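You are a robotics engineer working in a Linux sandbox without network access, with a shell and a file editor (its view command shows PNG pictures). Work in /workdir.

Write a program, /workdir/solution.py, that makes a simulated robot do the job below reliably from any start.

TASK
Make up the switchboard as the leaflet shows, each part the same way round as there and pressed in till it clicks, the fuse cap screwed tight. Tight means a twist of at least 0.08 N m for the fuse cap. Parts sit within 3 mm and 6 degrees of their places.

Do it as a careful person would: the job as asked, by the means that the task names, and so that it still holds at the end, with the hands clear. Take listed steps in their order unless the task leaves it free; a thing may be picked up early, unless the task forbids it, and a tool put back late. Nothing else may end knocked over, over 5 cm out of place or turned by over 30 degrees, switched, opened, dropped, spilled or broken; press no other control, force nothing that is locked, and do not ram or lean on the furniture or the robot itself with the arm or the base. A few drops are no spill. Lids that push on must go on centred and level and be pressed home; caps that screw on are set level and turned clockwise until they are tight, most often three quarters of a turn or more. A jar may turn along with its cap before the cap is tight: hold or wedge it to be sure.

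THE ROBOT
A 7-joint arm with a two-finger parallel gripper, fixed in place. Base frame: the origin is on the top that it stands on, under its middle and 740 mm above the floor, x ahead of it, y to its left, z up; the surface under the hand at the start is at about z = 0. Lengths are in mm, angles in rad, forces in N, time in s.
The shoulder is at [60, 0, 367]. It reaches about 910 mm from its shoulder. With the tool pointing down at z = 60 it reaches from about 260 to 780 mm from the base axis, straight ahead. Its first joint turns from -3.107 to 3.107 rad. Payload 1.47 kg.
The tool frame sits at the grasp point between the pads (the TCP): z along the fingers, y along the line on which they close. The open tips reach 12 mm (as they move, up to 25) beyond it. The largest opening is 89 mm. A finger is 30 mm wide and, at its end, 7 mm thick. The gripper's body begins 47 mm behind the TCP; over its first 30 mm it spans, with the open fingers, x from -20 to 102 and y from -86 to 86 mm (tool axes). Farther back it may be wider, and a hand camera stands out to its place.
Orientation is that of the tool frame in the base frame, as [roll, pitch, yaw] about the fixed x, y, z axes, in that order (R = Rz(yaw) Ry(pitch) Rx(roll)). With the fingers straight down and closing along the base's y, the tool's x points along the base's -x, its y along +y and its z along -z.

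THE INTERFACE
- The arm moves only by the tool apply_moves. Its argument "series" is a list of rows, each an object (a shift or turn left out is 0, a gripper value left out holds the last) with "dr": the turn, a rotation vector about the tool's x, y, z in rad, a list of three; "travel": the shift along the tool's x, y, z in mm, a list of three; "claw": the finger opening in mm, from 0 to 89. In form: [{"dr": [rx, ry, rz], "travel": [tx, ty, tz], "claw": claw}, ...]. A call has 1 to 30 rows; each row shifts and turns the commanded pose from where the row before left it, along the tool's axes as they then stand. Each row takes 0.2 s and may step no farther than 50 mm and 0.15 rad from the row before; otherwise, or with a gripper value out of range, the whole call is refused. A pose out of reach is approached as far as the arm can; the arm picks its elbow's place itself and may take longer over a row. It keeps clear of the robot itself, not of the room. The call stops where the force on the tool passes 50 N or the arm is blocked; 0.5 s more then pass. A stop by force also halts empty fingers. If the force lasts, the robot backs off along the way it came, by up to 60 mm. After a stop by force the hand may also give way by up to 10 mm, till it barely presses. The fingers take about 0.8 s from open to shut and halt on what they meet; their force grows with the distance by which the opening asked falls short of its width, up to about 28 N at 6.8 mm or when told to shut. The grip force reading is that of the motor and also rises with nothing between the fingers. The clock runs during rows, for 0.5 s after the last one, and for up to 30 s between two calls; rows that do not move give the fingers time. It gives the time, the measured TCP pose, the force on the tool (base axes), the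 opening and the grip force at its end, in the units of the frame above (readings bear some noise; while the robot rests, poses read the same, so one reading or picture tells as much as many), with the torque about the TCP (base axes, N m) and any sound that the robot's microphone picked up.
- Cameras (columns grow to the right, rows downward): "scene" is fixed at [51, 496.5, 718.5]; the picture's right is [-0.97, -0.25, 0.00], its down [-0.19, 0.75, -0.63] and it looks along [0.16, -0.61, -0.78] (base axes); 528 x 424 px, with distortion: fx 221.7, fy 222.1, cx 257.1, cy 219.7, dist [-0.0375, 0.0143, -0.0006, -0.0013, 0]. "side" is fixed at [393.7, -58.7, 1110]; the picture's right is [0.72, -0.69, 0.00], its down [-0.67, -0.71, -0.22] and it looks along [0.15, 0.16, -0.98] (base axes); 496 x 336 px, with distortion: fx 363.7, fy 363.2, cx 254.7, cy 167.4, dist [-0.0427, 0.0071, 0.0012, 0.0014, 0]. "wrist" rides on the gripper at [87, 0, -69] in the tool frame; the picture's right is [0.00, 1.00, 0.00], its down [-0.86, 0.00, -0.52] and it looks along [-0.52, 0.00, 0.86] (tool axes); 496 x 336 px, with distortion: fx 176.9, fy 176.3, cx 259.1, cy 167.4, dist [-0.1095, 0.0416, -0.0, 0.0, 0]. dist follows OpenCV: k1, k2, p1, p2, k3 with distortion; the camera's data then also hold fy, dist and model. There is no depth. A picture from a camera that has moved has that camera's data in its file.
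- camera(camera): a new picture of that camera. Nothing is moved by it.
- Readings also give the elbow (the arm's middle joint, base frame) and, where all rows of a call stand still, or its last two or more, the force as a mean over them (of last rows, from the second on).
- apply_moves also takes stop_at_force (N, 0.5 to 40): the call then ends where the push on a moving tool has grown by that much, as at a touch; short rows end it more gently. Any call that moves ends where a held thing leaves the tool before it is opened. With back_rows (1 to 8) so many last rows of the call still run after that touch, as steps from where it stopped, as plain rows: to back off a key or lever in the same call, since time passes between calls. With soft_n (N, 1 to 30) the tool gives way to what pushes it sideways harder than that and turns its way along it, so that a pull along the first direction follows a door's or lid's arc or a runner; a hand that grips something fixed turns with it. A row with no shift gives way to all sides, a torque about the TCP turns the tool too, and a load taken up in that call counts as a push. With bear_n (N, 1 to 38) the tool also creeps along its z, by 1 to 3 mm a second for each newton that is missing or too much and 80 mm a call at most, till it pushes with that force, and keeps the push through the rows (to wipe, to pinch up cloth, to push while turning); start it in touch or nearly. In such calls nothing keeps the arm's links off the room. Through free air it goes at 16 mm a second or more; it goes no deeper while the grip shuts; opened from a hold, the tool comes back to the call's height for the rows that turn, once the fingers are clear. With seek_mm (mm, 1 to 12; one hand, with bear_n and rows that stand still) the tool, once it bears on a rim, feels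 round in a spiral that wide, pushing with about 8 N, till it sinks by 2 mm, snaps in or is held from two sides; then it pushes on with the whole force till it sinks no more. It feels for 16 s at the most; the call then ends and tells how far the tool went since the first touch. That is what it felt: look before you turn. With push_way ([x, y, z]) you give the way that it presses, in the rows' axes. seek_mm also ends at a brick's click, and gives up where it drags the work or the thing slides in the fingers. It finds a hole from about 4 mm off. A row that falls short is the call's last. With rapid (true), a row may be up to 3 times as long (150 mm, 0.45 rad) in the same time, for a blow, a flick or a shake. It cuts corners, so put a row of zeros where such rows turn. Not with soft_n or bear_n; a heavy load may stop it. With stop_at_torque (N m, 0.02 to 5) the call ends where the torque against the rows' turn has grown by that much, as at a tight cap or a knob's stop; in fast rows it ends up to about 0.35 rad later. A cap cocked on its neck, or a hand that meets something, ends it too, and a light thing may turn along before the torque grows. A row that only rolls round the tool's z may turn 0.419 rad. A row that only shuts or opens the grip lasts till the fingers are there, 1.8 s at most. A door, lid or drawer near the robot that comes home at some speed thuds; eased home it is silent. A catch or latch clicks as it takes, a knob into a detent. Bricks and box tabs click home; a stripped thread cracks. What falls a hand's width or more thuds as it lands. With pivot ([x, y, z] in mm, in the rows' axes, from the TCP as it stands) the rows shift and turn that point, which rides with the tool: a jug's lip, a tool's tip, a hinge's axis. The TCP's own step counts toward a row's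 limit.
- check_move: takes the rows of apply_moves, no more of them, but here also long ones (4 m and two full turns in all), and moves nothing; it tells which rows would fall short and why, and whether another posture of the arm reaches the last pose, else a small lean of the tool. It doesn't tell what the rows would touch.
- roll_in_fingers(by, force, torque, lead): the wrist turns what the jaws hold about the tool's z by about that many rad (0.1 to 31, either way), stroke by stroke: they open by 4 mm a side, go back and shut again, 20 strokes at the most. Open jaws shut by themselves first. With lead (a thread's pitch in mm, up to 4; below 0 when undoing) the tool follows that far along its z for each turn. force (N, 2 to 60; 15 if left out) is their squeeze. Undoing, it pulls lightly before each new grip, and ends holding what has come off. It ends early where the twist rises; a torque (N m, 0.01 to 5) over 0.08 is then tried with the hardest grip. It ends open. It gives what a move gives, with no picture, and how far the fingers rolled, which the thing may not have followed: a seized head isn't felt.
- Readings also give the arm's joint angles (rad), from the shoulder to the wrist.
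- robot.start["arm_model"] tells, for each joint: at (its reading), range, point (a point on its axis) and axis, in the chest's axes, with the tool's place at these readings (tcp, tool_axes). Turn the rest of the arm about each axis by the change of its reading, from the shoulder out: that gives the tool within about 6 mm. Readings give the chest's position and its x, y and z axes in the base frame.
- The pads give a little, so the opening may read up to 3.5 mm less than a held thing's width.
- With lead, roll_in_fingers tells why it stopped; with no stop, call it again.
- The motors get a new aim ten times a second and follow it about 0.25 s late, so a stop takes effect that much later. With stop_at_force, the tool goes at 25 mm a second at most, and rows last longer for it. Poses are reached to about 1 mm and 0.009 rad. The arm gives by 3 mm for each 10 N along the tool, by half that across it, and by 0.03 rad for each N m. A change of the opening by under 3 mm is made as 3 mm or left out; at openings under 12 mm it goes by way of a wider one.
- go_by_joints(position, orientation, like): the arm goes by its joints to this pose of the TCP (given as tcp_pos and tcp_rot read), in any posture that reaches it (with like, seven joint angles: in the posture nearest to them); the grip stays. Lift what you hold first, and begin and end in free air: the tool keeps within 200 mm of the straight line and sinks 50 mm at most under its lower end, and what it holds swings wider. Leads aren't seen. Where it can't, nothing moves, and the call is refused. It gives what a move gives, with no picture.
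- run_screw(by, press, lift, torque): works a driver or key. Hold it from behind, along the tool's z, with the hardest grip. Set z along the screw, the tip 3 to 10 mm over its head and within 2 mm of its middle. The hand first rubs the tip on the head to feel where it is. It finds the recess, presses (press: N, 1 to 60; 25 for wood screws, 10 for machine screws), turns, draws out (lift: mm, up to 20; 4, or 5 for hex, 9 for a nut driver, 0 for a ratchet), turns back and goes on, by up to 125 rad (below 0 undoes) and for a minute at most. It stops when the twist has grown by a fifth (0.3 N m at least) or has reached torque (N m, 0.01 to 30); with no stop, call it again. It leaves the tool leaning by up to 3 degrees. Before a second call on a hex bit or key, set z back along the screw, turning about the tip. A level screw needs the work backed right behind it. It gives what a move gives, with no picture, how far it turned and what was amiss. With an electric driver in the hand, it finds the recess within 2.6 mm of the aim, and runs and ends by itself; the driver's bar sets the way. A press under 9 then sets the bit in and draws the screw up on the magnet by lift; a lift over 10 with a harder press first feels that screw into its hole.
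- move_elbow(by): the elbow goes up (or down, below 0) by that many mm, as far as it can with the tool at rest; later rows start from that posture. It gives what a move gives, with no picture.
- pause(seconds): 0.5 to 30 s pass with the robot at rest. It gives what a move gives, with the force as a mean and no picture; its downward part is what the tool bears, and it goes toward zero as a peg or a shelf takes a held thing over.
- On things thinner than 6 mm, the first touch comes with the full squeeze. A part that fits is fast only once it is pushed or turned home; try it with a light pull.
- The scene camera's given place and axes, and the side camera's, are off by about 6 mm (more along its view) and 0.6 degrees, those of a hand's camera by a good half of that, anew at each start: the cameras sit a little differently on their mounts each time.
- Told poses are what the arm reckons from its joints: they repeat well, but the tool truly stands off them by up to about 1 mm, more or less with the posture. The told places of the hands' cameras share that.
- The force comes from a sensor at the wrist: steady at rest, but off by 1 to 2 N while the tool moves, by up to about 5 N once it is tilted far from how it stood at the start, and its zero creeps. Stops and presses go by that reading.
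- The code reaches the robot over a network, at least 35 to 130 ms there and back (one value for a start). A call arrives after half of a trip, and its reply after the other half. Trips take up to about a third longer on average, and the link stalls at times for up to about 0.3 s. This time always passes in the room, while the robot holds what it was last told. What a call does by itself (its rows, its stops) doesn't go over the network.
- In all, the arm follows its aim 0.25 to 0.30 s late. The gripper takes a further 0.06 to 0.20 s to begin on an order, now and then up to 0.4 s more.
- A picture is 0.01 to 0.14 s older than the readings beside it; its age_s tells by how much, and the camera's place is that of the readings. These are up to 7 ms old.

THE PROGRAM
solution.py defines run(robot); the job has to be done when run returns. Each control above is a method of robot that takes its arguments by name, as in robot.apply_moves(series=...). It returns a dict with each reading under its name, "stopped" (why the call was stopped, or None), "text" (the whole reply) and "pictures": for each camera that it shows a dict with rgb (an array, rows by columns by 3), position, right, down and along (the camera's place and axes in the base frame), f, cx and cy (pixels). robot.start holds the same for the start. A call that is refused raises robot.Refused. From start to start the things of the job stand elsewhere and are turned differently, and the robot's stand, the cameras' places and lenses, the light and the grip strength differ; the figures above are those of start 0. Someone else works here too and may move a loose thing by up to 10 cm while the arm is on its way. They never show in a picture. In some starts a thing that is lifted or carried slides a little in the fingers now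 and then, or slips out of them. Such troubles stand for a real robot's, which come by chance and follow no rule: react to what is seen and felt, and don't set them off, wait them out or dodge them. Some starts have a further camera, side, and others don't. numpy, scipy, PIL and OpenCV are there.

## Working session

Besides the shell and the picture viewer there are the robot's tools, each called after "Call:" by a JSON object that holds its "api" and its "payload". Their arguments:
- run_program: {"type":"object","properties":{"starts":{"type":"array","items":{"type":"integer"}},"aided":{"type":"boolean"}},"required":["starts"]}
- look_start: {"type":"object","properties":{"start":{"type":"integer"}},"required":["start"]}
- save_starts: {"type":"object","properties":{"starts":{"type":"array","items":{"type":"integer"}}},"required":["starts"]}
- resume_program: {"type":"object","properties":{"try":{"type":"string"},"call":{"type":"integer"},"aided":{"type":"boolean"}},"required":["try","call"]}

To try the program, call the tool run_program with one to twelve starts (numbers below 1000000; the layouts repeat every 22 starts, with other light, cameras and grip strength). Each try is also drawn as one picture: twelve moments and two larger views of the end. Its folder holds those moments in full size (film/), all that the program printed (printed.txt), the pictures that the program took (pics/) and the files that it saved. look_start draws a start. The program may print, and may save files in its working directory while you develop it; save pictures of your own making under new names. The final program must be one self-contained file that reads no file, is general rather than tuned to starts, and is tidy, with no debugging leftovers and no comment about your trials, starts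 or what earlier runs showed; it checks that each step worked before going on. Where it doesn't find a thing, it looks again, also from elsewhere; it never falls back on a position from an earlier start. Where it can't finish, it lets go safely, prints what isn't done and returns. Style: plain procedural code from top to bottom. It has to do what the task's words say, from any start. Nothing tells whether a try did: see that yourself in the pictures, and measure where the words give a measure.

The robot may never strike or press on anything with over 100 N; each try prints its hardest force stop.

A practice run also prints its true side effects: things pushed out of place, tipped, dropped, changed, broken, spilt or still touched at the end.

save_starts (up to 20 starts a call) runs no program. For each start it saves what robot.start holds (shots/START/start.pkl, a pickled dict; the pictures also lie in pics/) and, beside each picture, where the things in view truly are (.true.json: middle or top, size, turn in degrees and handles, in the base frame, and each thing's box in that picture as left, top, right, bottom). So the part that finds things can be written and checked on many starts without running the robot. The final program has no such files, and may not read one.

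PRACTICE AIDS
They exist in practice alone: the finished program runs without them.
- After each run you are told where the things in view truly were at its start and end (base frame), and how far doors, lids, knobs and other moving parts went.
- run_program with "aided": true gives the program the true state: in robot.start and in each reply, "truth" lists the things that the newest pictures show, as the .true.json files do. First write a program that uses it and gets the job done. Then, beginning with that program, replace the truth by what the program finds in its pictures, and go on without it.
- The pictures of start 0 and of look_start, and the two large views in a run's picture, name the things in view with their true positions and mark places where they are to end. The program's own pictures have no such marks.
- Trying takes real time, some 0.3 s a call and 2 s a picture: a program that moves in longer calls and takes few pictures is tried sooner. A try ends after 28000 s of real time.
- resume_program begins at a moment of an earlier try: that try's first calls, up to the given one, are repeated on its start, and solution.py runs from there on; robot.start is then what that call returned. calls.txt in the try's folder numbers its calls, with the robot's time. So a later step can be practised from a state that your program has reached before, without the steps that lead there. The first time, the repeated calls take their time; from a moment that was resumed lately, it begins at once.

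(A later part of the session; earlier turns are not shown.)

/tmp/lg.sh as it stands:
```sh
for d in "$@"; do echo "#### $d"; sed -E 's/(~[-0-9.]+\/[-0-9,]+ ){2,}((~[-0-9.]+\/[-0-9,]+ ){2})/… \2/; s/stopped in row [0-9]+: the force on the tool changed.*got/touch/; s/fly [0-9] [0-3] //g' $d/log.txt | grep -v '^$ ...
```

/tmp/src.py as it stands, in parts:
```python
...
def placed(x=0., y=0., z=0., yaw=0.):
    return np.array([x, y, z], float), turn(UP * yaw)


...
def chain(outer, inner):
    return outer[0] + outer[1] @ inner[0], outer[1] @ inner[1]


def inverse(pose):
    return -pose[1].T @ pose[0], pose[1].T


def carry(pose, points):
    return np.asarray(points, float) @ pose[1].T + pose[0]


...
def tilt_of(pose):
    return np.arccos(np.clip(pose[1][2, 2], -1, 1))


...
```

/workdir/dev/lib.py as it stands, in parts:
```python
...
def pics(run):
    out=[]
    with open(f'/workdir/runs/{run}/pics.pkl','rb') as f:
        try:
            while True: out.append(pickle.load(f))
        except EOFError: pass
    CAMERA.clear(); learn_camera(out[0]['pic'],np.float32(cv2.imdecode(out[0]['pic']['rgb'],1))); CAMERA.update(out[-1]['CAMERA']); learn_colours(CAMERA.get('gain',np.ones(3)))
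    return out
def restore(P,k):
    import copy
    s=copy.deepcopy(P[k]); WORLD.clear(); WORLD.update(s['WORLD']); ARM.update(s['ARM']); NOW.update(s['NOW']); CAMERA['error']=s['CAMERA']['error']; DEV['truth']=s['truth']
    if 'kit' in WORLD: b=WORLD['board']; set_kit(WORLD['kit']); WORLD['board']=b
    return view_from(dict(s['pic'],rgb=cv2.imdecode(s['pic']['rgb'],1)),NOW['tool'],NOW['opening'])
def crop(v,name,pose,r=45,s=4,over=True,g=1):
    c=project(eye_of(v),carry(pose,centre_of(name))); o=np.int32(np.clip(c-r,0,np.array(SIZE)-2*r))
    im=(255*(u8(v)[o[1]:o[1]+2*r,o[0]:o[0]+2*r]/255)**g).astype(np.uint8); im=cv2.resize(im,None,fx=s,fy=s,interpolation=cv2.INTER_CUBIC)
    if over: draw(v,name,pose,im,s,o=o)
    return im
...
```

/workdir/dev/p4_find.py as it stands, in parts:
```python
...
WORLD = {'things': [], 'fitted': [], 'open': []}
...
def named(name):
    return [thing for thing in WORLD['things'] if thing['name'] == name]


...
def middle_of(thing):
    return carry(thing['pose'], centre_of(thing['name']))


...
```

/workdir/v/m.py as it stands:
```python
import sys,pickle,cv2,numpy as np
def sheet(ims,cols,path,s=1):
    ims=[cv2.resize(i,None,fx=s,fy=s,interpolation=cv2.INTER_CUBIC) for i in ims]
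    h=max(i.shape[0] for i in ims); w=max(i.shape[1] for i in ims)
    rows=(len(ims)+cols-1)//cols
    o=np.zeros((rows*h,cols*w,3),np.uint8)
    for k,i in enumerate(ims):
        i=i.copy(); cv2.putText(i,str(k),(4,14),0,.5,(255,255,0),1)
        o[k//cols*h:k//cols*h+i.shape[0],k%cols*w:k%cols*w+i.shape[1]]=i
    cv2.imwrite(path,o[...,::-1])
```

```bash
cd /workdir; cat dev/p8_look.py dev/p9_job.py
```

```text
# ---------------------------------------------------------------- looking

ROUNDS = ((0, 140), (-260, 100), (-380, -60), (-200, -90), (0, -140), (200, -90), (380, -60), (260, 100))
OUTSKIRTS = ((-500, 150), (-500, -200), (-250, -280), (0, -280), (250, -280), (500, -200), (500, 150))
LEVEL = (20, 20, .01, .01, .01, 10)


def locate_kit():
    """Finds the kit and measures the box. Returns the close views that were taken."""
    for target in ((430, 0, 0), (350, -300, 0), (350, 300, 0), (100, -450, 0), (100, 450, 0)):
        wide = tour([(target, 540, 0)])
        match = 0
        for level in (1.1, .85, 1.4):
            if wide and match < 45:
                learn_colours(level * CAMERA['cast'])
                match, kit = find_kit(wide[0])
        log('kit match', match)  # dev
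        if match >= 45:
            set_kit(kit)
            views = tour([(kit[0] + UP * 40, 260, spin) for spin in (-1.5, 0, 1.5)])
            (kit,), share = fit_edges(views, [(edges_of('box'), sharpen_kit(kit, wide + views), 1)], (8, 6, 4, 2), LEVEL, True)
            log('box share', share, kit[0], yaw_of(kit))  # dev
            if share > .5:
                floor = carry(kit, [(x, y, 15) for x in range(-70, 71, 10) for y in (-30, -22, 22, 30)])
                learn_colours(np.mean([np.median(pixels(view['rgb'], project(eye_of(view), floor)), 0) for view in views], 0)
                              / (200, 193, 173))
                set_kit(kit)
                return views
            CAMERA['error'] = np.zeros(6)
    raise RuntimeError('the kit was not found')


def locate_frame(thing, views):
    """Measures where the grid or the plate lies, searching round its last place if need be. Tells whether it was found."""
    name, rough, heights = thing['name'], thing['pose'], height_map(known(thing))
    level = placed(yaw=yaw_of(rough))[1]
    for view in views:
        explain(view, known(thing))
    for scatter in (0, 30, 70):
        if scatter:
            spots = thing['pose'][0] + RANDOM.normal(size=(6, 3)) * scatter
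            close = best_views(views, thing['pose'][0], 3)
            _, rough = max((settle(name, close, heights, spot, level, (30, 30, .15, .15, .2), 14, 9) for spot in spots),
                           key=lambda found: found[0])
        play = (10, 10, 5, 5, 5, 5) if scatter or tilt_of(rough) > .02 else LEVEL
        (pose,), share = fit_edges(views, [(edges_of(name), rough, 0)], (4, 3, 2, 1.5), play)
        log(name, 'scatter', scatter, 'share %.2f' % share)  # dev
        if share > .55:
            thing['pose'] = pose
            return True
    return False


def find_frame(thing):
    """Looks round the last place of the grid or the plate, from several sides, till it is found."""
    spot = thing['pose'][0]
    for distance, spins_to_try in ((320, (-1.2, 0, 1.2)), (420, (-.6, .6, 1.8)), (260, (-1.8, -.3, .9))):
        views = tour([(spot, distance, spin) for spin in spins_to_try])
        if views and locate_frame(thing, views):
            return True
    raise RuntimeError('the %s was not found' % thing['name'])


def look_closer(spots):
    """Takes two more looks at each spot and enters what is there, while parts are missing."""
    for spot in spots:
        if len(WORLD['things']) < len(WORLD['open']):
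            log('closer', carry(inverse(WORLD['kit']), spot).round())  # dev
            discover(tour([(spot, 210, spin) for spin in (-.8, .8)]), 120)


def survey():
    """Finds the kit and all its parts, and calibrates the camera on the way."""
    views = locate_kit()
    views += tour([(carry(WORLD['kit'], (x, y, 25)), 290, 0) for x, y in ROUNDS])
    for name, home in (*HOMES.items(), ('fuse', placed(0, 150, 12))):
        pose = chain(WORLD['kit'], home)
        WORLD['things'].append({'name': name, 'pose': pose, 'options': {name: (9, pose)}, 'lodged': name == 'fuse'})
    frames = [thing for thing in WORLD['things'][:2] if locate_frame(thing, views)]
    poses, _ = fit_edges(views, [(edges_of('box'), WORLD['kit'], 1)] + [(edges_of(thing['name']), thing['pose'], 1) for thing in frames],
                         (4, 3, 2, 1.5), LEVEL, True)
    set_kit(poses[0])
    for thing, pose in zip(frames, poses[1:]):
        thing['pose'] = pose
    look_closer(discover(views)[:5])
    log_world()  # dev


def forget(thing):
    WORLD['things'] = [other for other in WORLD['things'] if other is not thing]


def review(views):
    """Forgets the parts that the views show to be gone, and enters the new ones. Returns the unexplained spots."""
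    for thing in [thing for thing in WORLD['things'] if thing['name'] not in FRAMES and not thing.get('lodged')]:
        close = [view for view in views if np.linalg.norm(eye_of(view)[0] - middle_of(thing)) < 330]
        for view in close:
            explain(view, known(thing))
        close = [view for view in close if lookup(view, carry(thing['pose'], corners_in(thing['name'])))[1].mean() > .7]
        if close and likeness_at(thing['name'], thing['pose'], close) < .1 * SIZES[thing['name']]:
            log('gone', thing['name'])  # dev
            forget(thing)
    return discover(views, 120)


def hunt(name):
    """Looks all over the table for a part."""
    log('hunt', name)  # dev
    rounds = [[(carry(WORLD['kit'], (x, y, 25)), 290, spin) for x, y in ((0, 0), *ROUNDS)] for spin in (0, 1.2)]
    rounds.append([(carry(WORLD['kit'], (x, y, 0)), 330, 0) for x, y in OUTSKIRTS])
    for targets in rounds:
        left = review(tour(targets))
        if not named(name):
            look_closer(left[:4])
        if named(name):
            return
    raise RuntimeError('the %s was not found' % name)


def inspect(thing, views):
    """Measures a loose part anew and checks what it is. Tells whether it is still known under its name."""
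    name, before = thing['name'], thing['pose']
    if name in FRAMES:
        return locate_frame(thing, views) or find_frame(thing)
    for view in views:
        explain(view, known(thing))
    if thing.get('lodged'):
        pose, share = align(views, name, before, (2, 2, .01, .3, .3, .01))
        options = {name: (1 + share, pose)} if share > .2 else {}
    else:
        options = identify(views, height_map(known(thing)), middle_of(thing), thing)
    log('inspect', name, {k: round(float(v[0]), 2) for k, v in options.items()})  # dev
    earlier = {other: quality for other, (quality, _) in thing['options'].items()}
    for other, (quality, pose) in options.items():
        options[other] = quality + .5 * max(earlier.get(other, 0) - max(earlier.values()), -.2), pose
    thing.update(options=options, name=None)
    assign()
    if thing['name'] != name:
        NOW['missed'] = before
        return False
    pose = thing['pose']
    unsure = abs(pose[1][2, 2]) < .6 and (name in ROUND or marks_shown(name, pose, views) < .3)
    twins = [chain(chain(pose, change), placed(yaw=spin)) for change in look_alikes(name)[:4 if unsure else 1] for spin in same_turns(name)]
    thing['pose'] = min(twins, key=lambda twin: apart(twin, before)[1])
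    log_truth(name, thing['pose'], before)  # dev
    return True


def hide(view, things):
    """Masks what these things cover in a view."""
    if things:
        view['free'] = view['free'] & ~ndimage.binary_dilation(trace(eye_of(view), things)[1], iterations=3)


def measure_board(views):
    """Measures the board's place by its topmost frame."""
    name, place = [('box', placed()), *[part for part in WORLD['fitted'] if part[0] in FRAMES]][-1]
    for view in views:
        if name == 'grid':
            hide(view, [(other, chain(WORLD['board'], spot)) for other, spot in WORLD['fitted'][3:]])
        if NOW['held']:
            hide(view, [(NOW['held']['name'], held_pose())])
    (pose,), share = fit_edges(views, [(edges_of(name), chain(WORLD['board'], place), int(name == 'box'))],
                               (3, 2, 1.5), (1, 1, .01, .01, .01, 1))
    log('board %.2f' % share, (chain(inverse(WORLD['kit']), chain(pose, inverse(place)))[0][:2]).round(1), '%.2f' % np.degrees(yaw_of(pose) - yaw_of(WORLD['kit'])), end=' ')  # dev
    if share > .4:
        WORLD['board'] = chain(pose, inverse(place))


def measure_grip(view):
    """Checks whether the part has slid in the fingers, and notes how it sits now. Tells whether it could be made out."""
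    name, start, axes = NOW['held']['name'], held_pose(), NOW['tool'][1]
    explain(view, [])
    if name in FRAMES:
        (pose,), share = fit_edges([view], [(edges_of(name), start, 0)], (8, 5, 3, 2, 1.5), (3, 3, 2, 5, 5, 1))
        slid = share > .4 and (apart(pose, start)[0] > 2.5 or apart(pose, start)[1] > .012)
        before = share  # dev
    else:
        before = align([view], name, start, (.5, .5, .4, .1, .1, .2), axes, 4)[1]
        guesses = [shifted(start, shift) for shift in (0 * UP, -4 * UP, -8 * UP, 5 * axes[:, 0], -5 * axes[:, 0])]
        pose, share = max((align([view], name, guess, (2, .5, 4, .2, 3, .3), axes, 10) for guess in guesses[:1 if before > .5 else 5]),
                          key=lambda fit: fit[1])
        slid = share > max(before + .2, .55)
    log('grip %.2f %.2f' % (before, share), 'SLID' * bool(slid), (axes.T @ (pose[0] - start[0])).round(1), np.degrees(axes.T @ turn_of(pose[1] @ start[1].T)).round(0), end=' ')  # dev
    if slid:
        NOW['grip'] = chain(inverse(pose), NOW['tool'])
    return share > .15

# ---------------------------------------------------------------- handling

def release(extra):
    NOW['held'] = None
    set_opening(NOW['width'] + extra)


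def check_hold():
    """Tells whether the part is still in the fingers; if not, it has to be looked for."""
    thing = NOW['held']
    if thing and not holding():
        log('LOST', thing['name'], NOW['opening'], carry(inverse(WORLD['kit']), held_pose()[0]).round())  # dev
        NOW['missed'] = thing['pose'] = placed(*held_pose()[0][:2], 20, yaw_of(held_pose()))
        if thing['name'] not in FRAMES:
            forget(thing)
        release(20)
    return NOW['held'] is not None


def grasp(thing, plan):
    """From above a part, takes hold of it and lifts it. Tells whether that worked."""
    tool, back = plan['tool'], shifted(plan['tool'], plan['way'] * STANDOFF)
    arrived = apart(NOW['tool'], back)[0] < 2 or slide(back)
    arrived = arrived and (slide(tool, 5, stop_at_force=6) or apart(NOW['tool'], tool)[0] < 2)
    if arrived:
        set_opening(0)
    log('grasp', arrived, (NOW['tool'][0] - tool[0]).round(1), NOW['opening'], 'of %.1f' % plan['width'])  # dev
    if not arrived or abs(NOW['opening'] - plan['width']) > 3:
        thing.setdefault('tried', []).append(tool)
        set_opening(plan['opening'])
        slide(back)
        return False
    thing['lodged'] = False
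    NOW.update(held=thing, width=NOW['opening'], grip=chain(plan['grip'], chain(inverse(tool), NOW['tool'])))
    slide(back, 25)
    return check_hold()


def set_down(rest):
    """Sets the held part on a free spot, in this rest."""
    thing = NOW['held']
    plan = set_down_plan(thing, NOW['grip'], NOW['width'], rest, free_spots(thing), obstacles(thing), .3)
    if plan is None:
        raise RuntimeError('no room was found to set the %s down' % thing['name'])
    arrived = fly(plan['hover'])
    if check_hold():
        if not arrived:
            raise RuntimeError('no way was found to set the %s down' % thing['name'])
        measure_grip(snapshot())
        part = held_pose(plan['tool'])
        height = carry(part, corners_in(thing['name']))[:, 2].min() - carry(plan['part'], corners_in(thing['name']))[:, 2].min()
        slide(shifted(plan['tool'], UP * (6 - min(height, 0))))
        touch_down(14 - min(height, 0))
        log('set down', (NOW['tool'][0] - plan['tool'][0]).round(1), NOW['stopped'])  # dev
        part = held_pose()
        thing['pose'] = placed(*part[0][:2], plan['ground'], yaw_of(part)) if tilt_of(part) < .65 else part
        release(14)
        slide(shifted(NOW['tool'], plan['way'] * STANDOFF))
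        inspect(thing, [snapshot()])


def take(name, place):
    """One try at getting a part into a grip in which it can be fitted. Returns that grip's plan, or None."""
    if not named(name):
        hunt(name)
    plans = [(fitting_plan(thing, place), thing) for thing in named(name)]
    plan, thing = min(plans, key=lambda pair: pair[0]['cost'] if pair[0] else 20 + tilt_of(pair[1]['pose']))
    views = []
    if name not in FRAMES and (not plan or plan['cost'] > 4):
        views = tour([(middle_of(thing), 200, spin) for spin in (-1.3, 1.3)])
        if views and not inspect(thing, views):
            return None
        plan = fitting_plan(thing, place)
        if not plan or plan['cost'] > 4:
            plan = staging_plan(thing) or plan
    if not plan:
        log('NO PLAN', name)  # dev
        review(tour([(middle_of(thing), 230, spin) for spin in (-.7, .7)]))
        return None
    log('take', name, 'stage %d' % np.degrees(tilt_of(plan['rest'])) if 'rest' in plan else 'fit', 'cost %.1f lean %d open %d' % (plan['cost'], np.degrees(np.arccos(-plan['tool'][1][2, 2].clip(-1, 1))), plan['opening']))  # dev
    before = thing['pose']
    if not fly(plan['hover']):
        thing.setdefault('tried', []).append(plan['tool'])
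        return None
    set_opening(plan['opening'])
    if not inspect(thing, [snapshot(), *views]):
        return None
    change = chain(thing['pose'], inverse(before))
    tool = chain(change, plan['tool'])
    distance, angle = apart(tool, plan['tool'])
    fresh = distance < 8 and angle < .2 and way_in(thing, tool, plan['width'], chain(tool, inverse(plan['grip'])), obstacles(thing), .5)
    if not fresh or not grasp(thing, {**plan, 'tool': tool, 'way': fresh['way']}):
        return None
    if 'rest' in plan:
        set_down(plan['rest'])
        return None
    return plan


# ---------------------------------------------------------------- fitting

STEPS = [('neutral bar', -50, 0, 16), ('earth bar', 50, 0, 16), ('grid', 0, 0, 52),
         ('lamp', -82.25, 34, 43), ('fuse holder', -58.75, 34, 43),
         *[('light switch', x, 34, 43) for x in (-35.25, -11.75, 11.75)], ('bell push', 35.25, 34, 43), ('fan regulator', 70.5, 34, 43),
         ('socket', -70.5, -34, 43), ('socket', 0, -34, 43), ('charger', 70.5, -34, 43),
         ('power switch', -35.25, -34, 43), ('power switch', 35.25, -34, 43),
         ('face plate', 0, 0, 65.5), ('fuse', -58.75, 34, 56), ('knob', 70.5, 34, 75), ('fuse cap', -58.75, 34, 76)]
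# How far above its seat a part first meets what takes it; 22 for the modules.
ENTRIES = {'neutral bar': 1.5, 'earth bar': 1.5, 'grid': 5, 'face plate': 12, 'fuse': 23, 'knob': 8, 'fuse cap': 12}
NUDGES = [(0, 0), (0, .9), (0, -.9), (.9, 0), (-.9, 0)]


def entry_of(name):
    return ENTRIES.get(name, 22)


def lift_of(seat):
    return held_pose()[0][2] - seat[0][2]


def thumb(name, seat, limit):
    """Feels for a part in its place and presses it with the fingertips, beside any stem or raised end. Tells whether it is home."""
    opening, aside = 20 if name == 'fan regulator' else 0, (4, -6, 0) if size_of(name)[0] == 23 else (0, 0, 0)
    top = max(high for _, outline, _, high in SHAPES[name][:1 if opening else None] if outline[:, 1].min() < 1)
    spot = carry(seat, (0, 0, top + fingertip(opening))) + WORLD['board'][1] @ aside
    postures = [joints_for((spot + UP * 45, WORLD['board'][1] @ down(yaw))) for yaw in (0, np.pi)]
    joints = min((joints for joints in postures if joints is not None), key=lambda joints: abs(joints[6] - NOW['joints'][6]))
    hover = forward(joints)[0]
    if (apart(NOW['tool'], hover)[0] > 80 or apart(NOW['tool'], hover)[1] > .5) and not fly(joints):
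        return False
    set_opening(opening)
    reach((spot + UP * (NOW['lift'] + 4), hover[1]))
    met = touch_down(NOW['lift'] + 9)
    NOW['lift'] = NOW['tool'][0][2] - spot[2]
    log('thumb %.1f' % NOW['lift'], end=' ')  # dev
    if met and NOW['lift'] < entry_of(name) + 2:
        if name == 'face plate' and NOW['lift'] > 4:
            act([{}] * 2, bear_n=6, seek_mm=6)
            log('drag', (NOW['tool'][0] - spot).round(1), NOW['stopped'], end=' ')  # dev
        press(spot[2] - 3, limit)
        NOW['lift'] = NOW['depth'] - spot[2]
    slide(hover)
    log('thumb lift %.1f' % NOW['lift'])  # dev
    return -2.8 < NOW['lift'] < (3 if NOW['clicks'] or name == 'fuse' else .6)


def press_home(name, seat):
    """Presses a part that lies in its place, harder if need be. Tells whether it is home."""
    return any(NOW['lift'] > -2.8 and thumb(name, seat, limit) for limit in ((6,) if name == 'fuse' else (26, 36)))


def screw_cap():
    """Turns the cap, which rests on its holder, till it is tight. Tells whether it got tight."""
    act([{}] * 4, bear_n=4)
    for _ in range(3):
        reply = note(NOW['robot'].roll_in_fingers(by=12, force=20, torque=.14, lead=1))
        log(reply['text'].split('fingers rolled')[-1].replace('\n', ' '), NOW['tool'][0], [k for k in reply if 'roll' in k or 'stroke' in k])  # dev
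        if 'torque asked for' in (reply['stopped'] or ''):
            return True
    return False


def lead_in(name, seat):
    """Brings the held part into its place, as far as the fingers may go. Tells whether it is in."""
    entry, floor = entry_of(name), lowest_lift(seat, NOW['grip'], NOW['width'], obstacles(NOW['held']))
    for nudge in NUDGES:
        goal = chain(shifted(seat, seat[1] @ (*nudge, 0)), NOW['grip'])
        reach(shifted(goal, UP * (entry + 2.5)))
        NOW['clicks'] = 0
        log('floor %.1f' % floor, end=' ')  # dev
        met = holding() and touch_down(min(entry + 2.5 - floor, 16 if name == 'fuse cap' else 8))
        log('probe %.1f' % lift_of(seat), met, end=' ')  # dev
        if not holding():
            return False
        if met and lift_of(seat) > max(entry - 2.5, floor + 1.5) and not name.endswith('bar'):
            act([{}] * 2, bear_n=4, seek_mm=3)
            log('seek %.1f' % lift_of(seat), (seat[1].T @ (held_pose()[0] - seat[0]))[:2].round(1), end=' ')  # dev
            if lift_of(seat) > max(entry - 2.5, floor + 1.5):
                slide(shifted(NOW['tool'], UP * 5))
                continue
        NOW['lift'] = lift_of(seat)
        if name not in (*FRAMES, 'knob', 'fuse cap') and not NOW['clicks']:
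            press(goal[0][2] + floor, 5 if name == 'fuse' else 24)
            NOW['lift'] = NOW['depth'] - goal[0][2]
        if NOW['clicks'] or not name.endswith('bar'):
            return True
        slide(shifted(NOW['tool'], UP * 5))
    return name in FRAMES


def put_in(place):
    """Fits the held part at its place on the board. Tells whether it is home."""
    thing = NOW['held']
    name, hover = thing['name'], UP * max(entry_of(thing['name']) + 25, 80 - place[0][2])
    entered = fly(joints_for(chain(shifted(chain(WORLD['board'], place), hover), NOW['grip'])))
    if not check_hold():
        return False
    if entered:
        view = snapshot()
        entered = measure_grip(view) or name in (*FRAMES, 'fuse')
        if name not in FRAMES:
            measure_board([view])
    seat = chain(WORLD['board'], place)
    if not (entered and lead_in(name, seat)):
        if check_hold():
            slide(shifted(NOW['tool'], hover))
            set_down(placed())
        return False
    home = screw_cap() if name == 'fuse cap' else (NOW['clicks'] or name == 'fuse') and NOW['lift'] < 2.5
    release(7)
    slide(shifted(NOW['tool'], UP * 35))
    home = home or name != 'fuse cap' and press_home(name, seat)
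    thing.update(pose=shifted(seat, UP * max(NOW['lift'], 0)), lodged=True)
    if home:
        forget(thing)
    return home


def fell_in(name, place):
    """Looks round for a part that has gone missing. Tells whether it fell into its place and was pressed home there."""
    last, seat = NOW.pop('missed'), chain(WORLD['board'], place)
    log('missed', name)  # dev
    if name in FRAMES:
        thing, = named(name)
        find_frame(thing)
        distance, angle = apart(thing['pose'], shifted(seat, UP * np.clip((thing['pose'][0] - seat[0])[2], 0, 14)))
        inside = distance < (5 if name == 'face plate' else 2) and angle < .1
    else:
        look_closer(review(tour([((*last[0][:2], 25), 300, spin) for spin in (-1.3, 0, 1.3)]))[:3])
        inside = len(named(name)) < WORLD['open'].count(name) and np.hypot(*(last[0] - seat[0])[:2]) < 40
    NOW['lift'] = entry_of(name) + 5
    home = inside and name != 'fuse cap' and not name.endswith('bar') and press_home(name, seat)
    if home and name in FRAMES:
        forget(thing)
    return home


def fit(name, place):
    """Gets a part of this name home at its place, trying anew after a mishap."""
    if name in FRAMES:
        measure_board(tour([(WORLD['board'][0] + UP * 60, 220, spin) for spin in (-1.5, 1.5)]))
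        log_truth(name, chain(WORLD['board'], place))  # dev
    NOW['clicks'] = 0
    for _ in range(20):
        plan = take(name, place)
        if plan and put_in(chain(place, placed(yaw=plan['spin']))) or 'missed' in NOW and fell_in(name, place):
            WORLD['open'].remove(name)
            WORLD['fitted'].append((name, place))
            log_fitted(name, place)  # dev
            return
    raise RuntimeError('the %s did not go home' % name)


def withdraw():
    """Sets down what the hand still holds and takes the hand clear."""
    try:
        if holding():
            set_down(placed())
    except RuntimeError:
        slide(shifted(NOW['tool'], -UP * 200), 8, stop_at_force=4)
        release(14)
    slide(shifted(NOW['tool'], -NOW['tool'][1][:, 2] * 80))


def run(robot):
    NOW['robot'] = robot
    note(robot.start)
    read_arm(robot.start)  # final
    if 'arm_model' in robot.start: read_arm(robot.start)  # dev
    WORLD['open'] = [name for name, *_ in STEPS]
    try:
        survey()  # final
        for name, *spot in STEPS:  # final
        if not resume(robot):  # dev
            survey()  # dev
        for name, *spot in STEPS[len(WORLD['fitted']):]:  # dev
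            log_step(name)  # dev
            fit(name, placed(*spot))
    except (RuntimeError, robot.Refused) as trouble:
        print('Stopped: %s. Not fitted: %s.' % (trouble, ', '.join(WORLD['open'])))
    withdraw()
    log_end()  # dev
```

```bash
cd /workdir; cat dev/hooks.py dev/extra.py dev/lib.py dev/k9.py; cat dev/resume.txt; cat /tmp/two.sh
```

```text
import sys, pickle, time, os, copy
DEV = {'pics': [], 'truth': [], 'time': 0, 't0': time.time(), 'file': None, 'calls': 0}
TRUE_NAMES = {'indicator lamp': 'lamp', 'socket module': 'socket', 'charger module': 'charger', 'grey grid': 'grid', 'gold face plate': 'face plate', 'cartridge fuse': 'fuse'}
def log(*a, end='\n'):
    if DEV['file'] is None: DEV['file'] = open('log.txt', 'w')
    print(*a, end=end, file=DEV['file'], flush=True)
def log_reply(reply):
    DEV['time'] = reply['time']
    if reply['stopped'] and 'force on the tool changed' not in reply['stopped'] and 'it sank' not in reply['stopped']: log('[stop: %s]' % reply['stopped'][:110], end=' ')
    for l in reply['text'].split('\n'):
        if l.startswith('heard') and 'snap' not in l or 'out of reach' in l: log('[%s]' % l[:90], end=' ')
def state():
    return copy.deepcopy(dict(WORLD=WORLD, ARM=ARM, CAMERA={k: CAMERA[k] for k in ('error', 'gain', 'boost', 'black') if k in CAMERA}, NOW={k: v for k, v in NOW.items() if k != 'robot'}))
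def log_picture(picture, reply):
    DEV['truth'] = reply.get('truth') or []
    DEV['pics'].append(dict(pic=dict(picture, rgb=cv2.imencode('.png', np.asarray(picture['rgb'], np.uint8))[1]), truth=DEV['truth'], **state()))
    with open('pics.pkl', 'ab') as f: pickle.dump(DEV['pics'][-1], f)
    log('#%d' % (len(DEV['pics']) - 1), end=' ')
def log_world():
    log('camera', CAMERA['error'].round(2), CAMERA['gain'].round(2), len(WORLD['things']))
    log(' | '.join('%s %d,%d t%d' % (t['name'], *carry(inverse(WORLD['kit']), middle_of(t))[:2], np.degrees(tilt_of(t['pose']))) for t in WORLD['things']))
def log_truth(name, pose, before=None):
    c = carry(pose, centre_of(name)); out = ''
    if before is not None: out = 'moved %.1f %.1f° t%d' % (apart(pose, before)[0], np.degrees(apart(pose, before)[1]), np.degrees(tilt_of(pose)))
    if DEV['truth']:
        t = min(DEV['truth'], key=lambda t: np.linalg.norm(t['centre'] - c))
        if np.linalg.norm(t['centre'] - c) < 25:
            out += ' true %s e%s yaw %.0f tilt %d foot %.0f' % (t['name'], (WORLD['kit'][1].T @ (c - t['centre']))[:2].round(1), (np.degrees(yaw_of(pose)) - t['yaw'] + 180) % 360 - 180, t['tilt'], t['foot_top_z'][0])
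    log('   ', out)
def log_fitted(name, place):
    if 'truth' in NOW['robot'].start and DEV.get('check'):
        snapshot(); log_truth(name, chain(WORLD['board'], place))
def log_step(name):
    k = len(WORLD['fitted']); pickle.dump(state(), open('step%d.pkl' % k, 'wb'))
    log('\n== %d %s t=%.1f real %d' % (k, name, DEV['time'], time.time() - DEV['t0']))
def log_end():
    log('\nEND t=%.0f real %d' % (DEV['time'], time.time() - DEV['t0'])); print('fitted', len(WORLD['fitted']))
def resume(robot):
    if robot.start['time'] < 1: return False
    s = pickle.load(open(open('/workdir/dev/resume.txt').read().strip(), 'rb'))
    snapshot(); WORLD.update(s['WORLD']); ARM.update(s['ARM']); CAMERA.update(boost=1, black=0); CAMERA.update(s['CAMERA']); learn_colours(CAMERA['gain']); board = WORLD['board']; set_kit(WORLD['kit']); WORLD['board'] = board
    return True
DEV['check'] = True

_fly, _put_in, DROPS = fly, put_in, {}
def put_in(place):
    if not DROPS:
        r = np.random.default_rng(int(abs(NOW['robot'].start['tcp_pos'][0] * 1000 + NOW['robot'].start['tcp_pos'][1] * 77)) + 1)
        DROPS.update({r.choice([2, 14]): r.uniform(.25, 1), r.integers(3, 14): r.choice([r.uniform(.2, 1), 1, 2]), r.choice([15, 16, 17]): r.uniform(.2, 1), -1: 0})
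        log('DROPS', DROPS)
    DEV['drop'] = DROPS.pop(len(WORLD['fitted']), None)
    return _put_in(place)
def fly(goal):
    f = DEV.pop('drop', None)
    if f is None: return _fly(goal)
    _fly(NOW['joints'] + (goal - NOW['joints']) * f - np.eye(7)[1] * .16 * np.sin(np.pi * f) if f < 1 else goal)
    if f == 2: slide(shifted(NOW['tool'], -UP * 18))
    log('FORCED DROP', f, carry(inverse(WORLD['kit']), held_pose()[0]).round())
    set_opening(NOW['width'] + 8); act([{}] * 3); 
    if NOW['held']['name'] in FRAMES or f >= 1: slide(shifted(NOW['tool'], UP * 25))
    set_opening(0)
    return False
import glob,pickle,sys,time,os
sys.path[:0]=['/workdir/v','/workdir']
sys.path.append('/workdir/dev'); from build import source; open('/tmp/src.py','w').write(source(False)); exec(compile(source(False),'/tmp/src.py','exec')); DEV['file']=sys.stdout
from m import sheet
def load(i):
    f=sorted(glob.glob(f'/workdir/runs/01[56]_start{i}/pics.pkl'))[0]; D=pickle.load(open(f,'rb'))
    CAMERA.clear(); CAMERA.update(error=np.zeros(6))
    D['views']=[view_from(p['pic'],(np.array(p['tcp_pos']),Rotation.from_euler('xyz',p['tcp_rot']).as_matrix()),p['opening']) for p in D['pics']]
    T={}
    for L in [D['start']['truth']]+[p['truth'] for p in D['pics']]:
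        for t in L:
            if not any(k[0]==t['name'] and np.linalg.norm(np.array(k[1])-t['centre'])<8 for k in T): T[t['name'],tuple(t['centre'])]=t
    D['truth']=list(T.values()); return D
STARTS=[0,1,3,5,6,8,9,10,11,12,13,18,20,21]
def draw(view,name,pose,im,s=1,col=(0,255,255),o=(0,0)):
    eye=eye_of(view)
    for pc in SHAPES[name]:
        u=((project(eye,carry(pose,corners_of(pc)))-o+.5)*s-.5); n=len(u)//2
        for q in (u[:n],u[n:]): cv2.polylines(im,[np.round(q*16).astype(np.int32)],True,col,1,cv2.LINE_AA,4)
def u8(v): return v['rgb'].clip(0,255).astype(np.uint8)
NAMES={'indicator lamp':'lamp','socket module':'socket','charger module':'charger','grey grid':'grid','gold face plate':'face plate','cartridge fuse':'fuse'}
def true_things(D):
    out=[]
    for t in D['truth']:
        out.append((NAMES.get(t['name'],t['name']),placed(*t['centre'][:2],t['foot_top_z'][0],np.radians(t['yaw'])),t))
    return out

def pics(run):
    out=[]
    with open(f'/workdir/runs/{run}/pics.pkl','rb') as f:
        try:
            while True: out.append(pickle.load(f))
        except EOFError: pass
    CAMERA.clear(); learn_camera(out[0]['pic'],np.float32(cv2.imdecode(out[0]['pic']['rgb'],1))); CAMERA.update(out[-1]['CAMERA']); learn_colours(CAMERA.get('gain',np.ones(3)))
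    return out
def restore(P,k):
    import copy
    s=copy.deepcopy(P[k]); WORLD.clear(); WORLD.update(s['WORLD']); ARM.update(s['ARM']); NOW.update(s['NOW']); CAMERA['error']=s['CAMERA']['error']; DEV['truth']=s['truth']
    if 'kit' in WORLD: b=WORLD['board']; set_kit(WORLD['kit']); WORLD['board']=b
    return view_from(dict(s['pic'],rgb=cv2.imdecode(s['pic']['rgb'],1)),NOW['tool'],NOW['opening'])
def crop(v,name,pose,r=45,s=4,over=True,g=1):
    c=project(eye_of(v),carry(pose,centre_of(name))); o=np.int32(np.clip(c-r,0,np.array(SIZE)-2*r))
    im=(255*(u8(v)[o[1]:o[1]+2*r,o[0]:o[0]+2*r]/255)**g).astype(np.uint8); im=cv2.resize(im,None,fx=s,fy=s,interpolation=cv2.INTER_CUBIC)
    if over: draw(v,name,pose,im,s,o=o)
    return im
def near(name): return min(named(name),key=lambda t:np.linalg.norm(t['pose'][0]-NOW['tool'][0]))
from lib import *
import re
CASES=[('024_start46','lamp',44),('024_start55','fuse holder',36),('024_start44','fan regulator',47),('024_start44','power switch',79),('024_start36','socket',54),('024_start39','charger',76),('024_start59','lamp',28),('024_start61','socket',62),('024_start32','fuse holder',35),('024_start32','power switch',98),('024_start48','lamp',38),('024_start59','knob',120),('024_start34','fuse',92),('024_start51','fuse',89),('024_start42','fuse holder',42),('024_start36','knob',95)]
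def covered(heights): return heights
ims=[]
for run,name,k in CASES[int(sys.argv[1])::2]:
    P=pics(run); vs=[restore(P,j) for j in (k,k+1,k+2)]; restore(P,k)
    WORLD['things']=[t for t in WORLD['things'] if not (t['name']=='fuse cap' and t['pose'][0][2]>50)]
    last=[float(x) for x in re.findall(r'LOST %s \S+ \[(.*?)\]'%name,open(f'/workdir/runs/{run}/log.txt').read().split('#%d '%k)[0])[-1].split()]
    for v in vs: explain(v,known())
    I=inverse(WORLD['kit']); H=height_map(known()); H[400-75:400+75,640-113:640+113]=H[400-75:400+75,640-113:640+113].clip(65,None)
    spots=strange_spots(vs,H,0); spots=[s for s in spots if s[2]>60]
    tr=[(carry(I,t['centre']).round(),t['tilt']) for t in P[k+1]['truth'] if NAMES.get(t['name'],t['name']).endswith(name) and t['centre'][2]>35 and np.hypot(*(carry(I,t['centre'])-last)[:2])<70]
    print('\n',run,name,'lost',last,'true',tr,'spots',[carry(I,s)[:2].round().astype(int).tolist() for s in spots])
    for s in spots[:1]:
        t=time.time(); o=tumbled(name,vs,s)
        if o: p=o[name][1]; print('   ->',carry(I,carry(p,centre_of(name))).round(),'tilt %d'%np.degrees(tilt_of(p)),'%.1fs'%(time.time()-t)); ims.append(crop(vs[1],name,p,45,3))
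        else: ims.append(crop(vs[1],name,placed(*s),45,3,False))
pickle.dump(ims,open('/tmp/ims%s.pkl'%sys.argv[1],'wb'))
/workdir/runs/019_start27/step15.pkl
export OMP_NUM_THREADS=1 OPENBLAS_NUM_THREADS=1; cd /workdir; (python3 $1 0 > /tmp/a.txt 2>&1 & sleep 1; python3 $1 1 > /tmp/b.txt 2>&1; wait); cat /tmp/a.txt /tmp/b.txt | grep .
python3 -c "
import sys,pickle; sys.path[:0]=['/workdir/v','/workdir']; from m import sheet
sheet(pickle.load(open('/tmp/ims0.pkl','rb'))+pickle.load(open('/tmp/ims1.pkl','rb')),${2:-5},'v/a.png')"
```

```bash
cd /workdir; W=230 bash /tmp/lg.sh runs/024_start34 | awk '/^== 16/,0' | head -40; W=230 bash /tmp/lg.sh runs/024_start51 | awk '/^== 16/,0' | head -24
```

```text
== 16 fuse t=929.8 real 2231
take fuse fit cost -0.3 lean 0 open 23
#91 inspect fuse {'fuse': 1.48}
    moved 0.3 0.1° t0 true cartridge fuse e[-0.4 -1. ] yaw 1 tilt 0 foot 12
grasp True [-0.2  0.4 -0.2] 6.3 of 6.0
FORCED DROP 0.9849256879382258 [-59.  37. 107.]
LOST fuse 0.0 [-59.  37. 107.]
missed fuse
#92 #93 #94 closer [59. 28. 81.]
#95 #96 #97 #98 inspect fuse {}
missed fuse
#99 #100 #101 closer [ 54. -30.  81.]
#102 #103 closer [-14.  29.  84.]
#104 #105 closer [11. 31. 84.]
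#106 #107 thumb -6.0 thumb lift -6.0
hunt fuse
#108 #109 #110 #111 #112 #113 #114 #115 #116 closer [585. -44.   7.]
closer [ 56. -18.  81.]
#117 #118 closer [-43. -81.  33.]
#119 #120 #121 #122 inspect fuse {}
missed fuse
#123 #124 #125 #126 #127 inspect fuse {}
missed fuse
#128 #129 #130 closer [ 9. 28. 84.]
#131 #132 closer [ 54. -33.  81.]
#133 #134 closer [ 70. -15.  81.]
#135 #136 thumb -5.7 thumb lift -5.7
hunt fuse
#137 #138 #139 #140 #141 #142 #143 #144 #145 closer [-103.   10.   80.]
#146 #147 closer [-103.   39.   80.]
#148 #149 #150 #151 inspect fuse {'fuse': 1.21}
    moved 1.4 3.1° t89 true cartridge fuse e[-11.8  15.9] yaw -169 tilt 90 foot 75
take fuse stage 0 cost 3.7 lean 36 open 12
#152 inspect fuse {}
missed fuse
#153 #154 #155 #156 #157 inspect fuse {}
missed fuse
#158 #159 #160 #161 #162 inspect fuse {'fuse': 1.27}
    moved 16.1 93.6° t9 true cartridge fuse e[ 0.9 12.8] yaw -120 tilt 90 foot 75
take fuse stage 0 cost 0.9 lean 1 open 34
== 16 fuse t=841.7 real 1959
take fuse fit cost -0.3 lean 0 open 23
#88 inspect fuse {'fuse': 1.85}
    moved 0.8 0.2° t0 true cartridge fuse e[-0.2  0.4] yaw 0 tilt 0 foot 12
grasp True [ 0.1 -0.4 -0. ] 6.5 of 6.0
FORCED DROP 0.9888110500570406 [-55.  38. 106.]
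LOST fuse 0.0 [-56.  37. 106.]
missed fuse
#89 #90 #91 thumb -6.1 thumb lift -6.1
hunt fuse
#92 #93 #94 #95 #96 #97 #98 #99 #100 #101 #102 #103 #104 #105 #106 #107 #108 #109 #110 #111 inspect fuse {'fuse': 1.51}
    moved 1.3 0.0° t90
NO PLAN fuse
#112 #113 gone fuse
hunt fuse
#114 #115 #116 #117 #118 #119 #120 #121 #122 closer [-426. -109.    7.]
#123 #124 #125 #126 #127 #128 #129 #130 #131 #132 #133 inspect fuse {'fuse': 1.51}
    moved 1.0 1.0° t90
NO PLAN fuse
#134 #135 #136 #137 inspect fuse {'fuse': 1.53}
    moved 0.1 0.2° t89
NO PLAN fuse
#138 #139 #140 #141 inspect fuse {'fuse': 1.58}
    moved 0.8 0.7° t89
```

```bash
cd /workdir; export OMP_NUM_THREADS=1 OPENBLAS_NUM_THREADS=1; cat > dev/k10.py <<'E'
from lib import *
ims=[]
for run,ks in (('024_start34',(92,93,97,148,151,152)),('024_start51',(89,110,111,112,137,141))):
    P=pics(run)
    for k in ks:
        v=restore(P,k); I=inverse(WORLD['kit'])
        tr=[t for t in P[k]['truth'] if t['name']=='cartridge fuse']
        f=named('fuse'); 
        print(run,k,[(carry(I,t['centre']).round(),t['tilt'],t['yaw']) for t in tr],[(carry(I,middle_of(t)).round(),np.degrees(tilt_of(t['pose'])).round()) for t in f])
        pose=f[0]['pose'] if f else (placed(*tr[0]['centre']) if tr else chain(WORLD['kit'],placed(-58,34,70)))
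        ims.append(crop(v,'fuse',pose,60,3,bool(f)))
sheet(ims,4,'v/a.png')
E
python3 dev/k10.py
```

```text
024_start34 92 [(array([-53.,  15.,  79.]), 91, 26.0)] []
024_start34 93 [(array([-53.,  15.,  79.]), 91, 26.0)] []
024_start34 97 [(array([-53.,  15.,  79.]), 91, 26.0)] [(array([-50.,  22.,  90.]), np.float64(25.0))]
024_start34 148 [(array([-53.,  15.,  79.]), 90, 24.0)] []
024_start34 151 [(array([-53.,  15.,  79.]), 90, 24.0)] [(array([-65.,  30.,  80.]), np.float64(90.0))]
024_start34 152 [(array([-53.,  15.,  79.]), 90, 24.0)] [(array([-65.,  30.,  80.]), np.float64(90.0))]
024_start51 89 [(array([-37.,   1.,  77.]), 90, -98.0)] []
024_start51 110 [(array([-37.,   1.,  77.]), 90, -98.0)] [(array([-35., -84.,  27.]), np.float64(90.0))]
024_start51 111 [(array([-37.,   1.,  77.]), 90, -98.0)] [(array([-35., -84.,  27.]), np.float64(90.0))]
024_start51 112 [(array([-37.,   1.,  77.]), 90, -98.0)] [(array([-36., -85.,  27.]), np.float64(90.0))]
024_start51 137 [(array([-37.,   1.,  77.]), 90, -98.0)] [(array([-34., -84.,  27.]), np.float64(90.0))]
024_start51 141 [(array([-37.,   1.,  77.]), 90, -98.0)] [(array([-34., -84.,  27.]), np.float64(90.0))]
```

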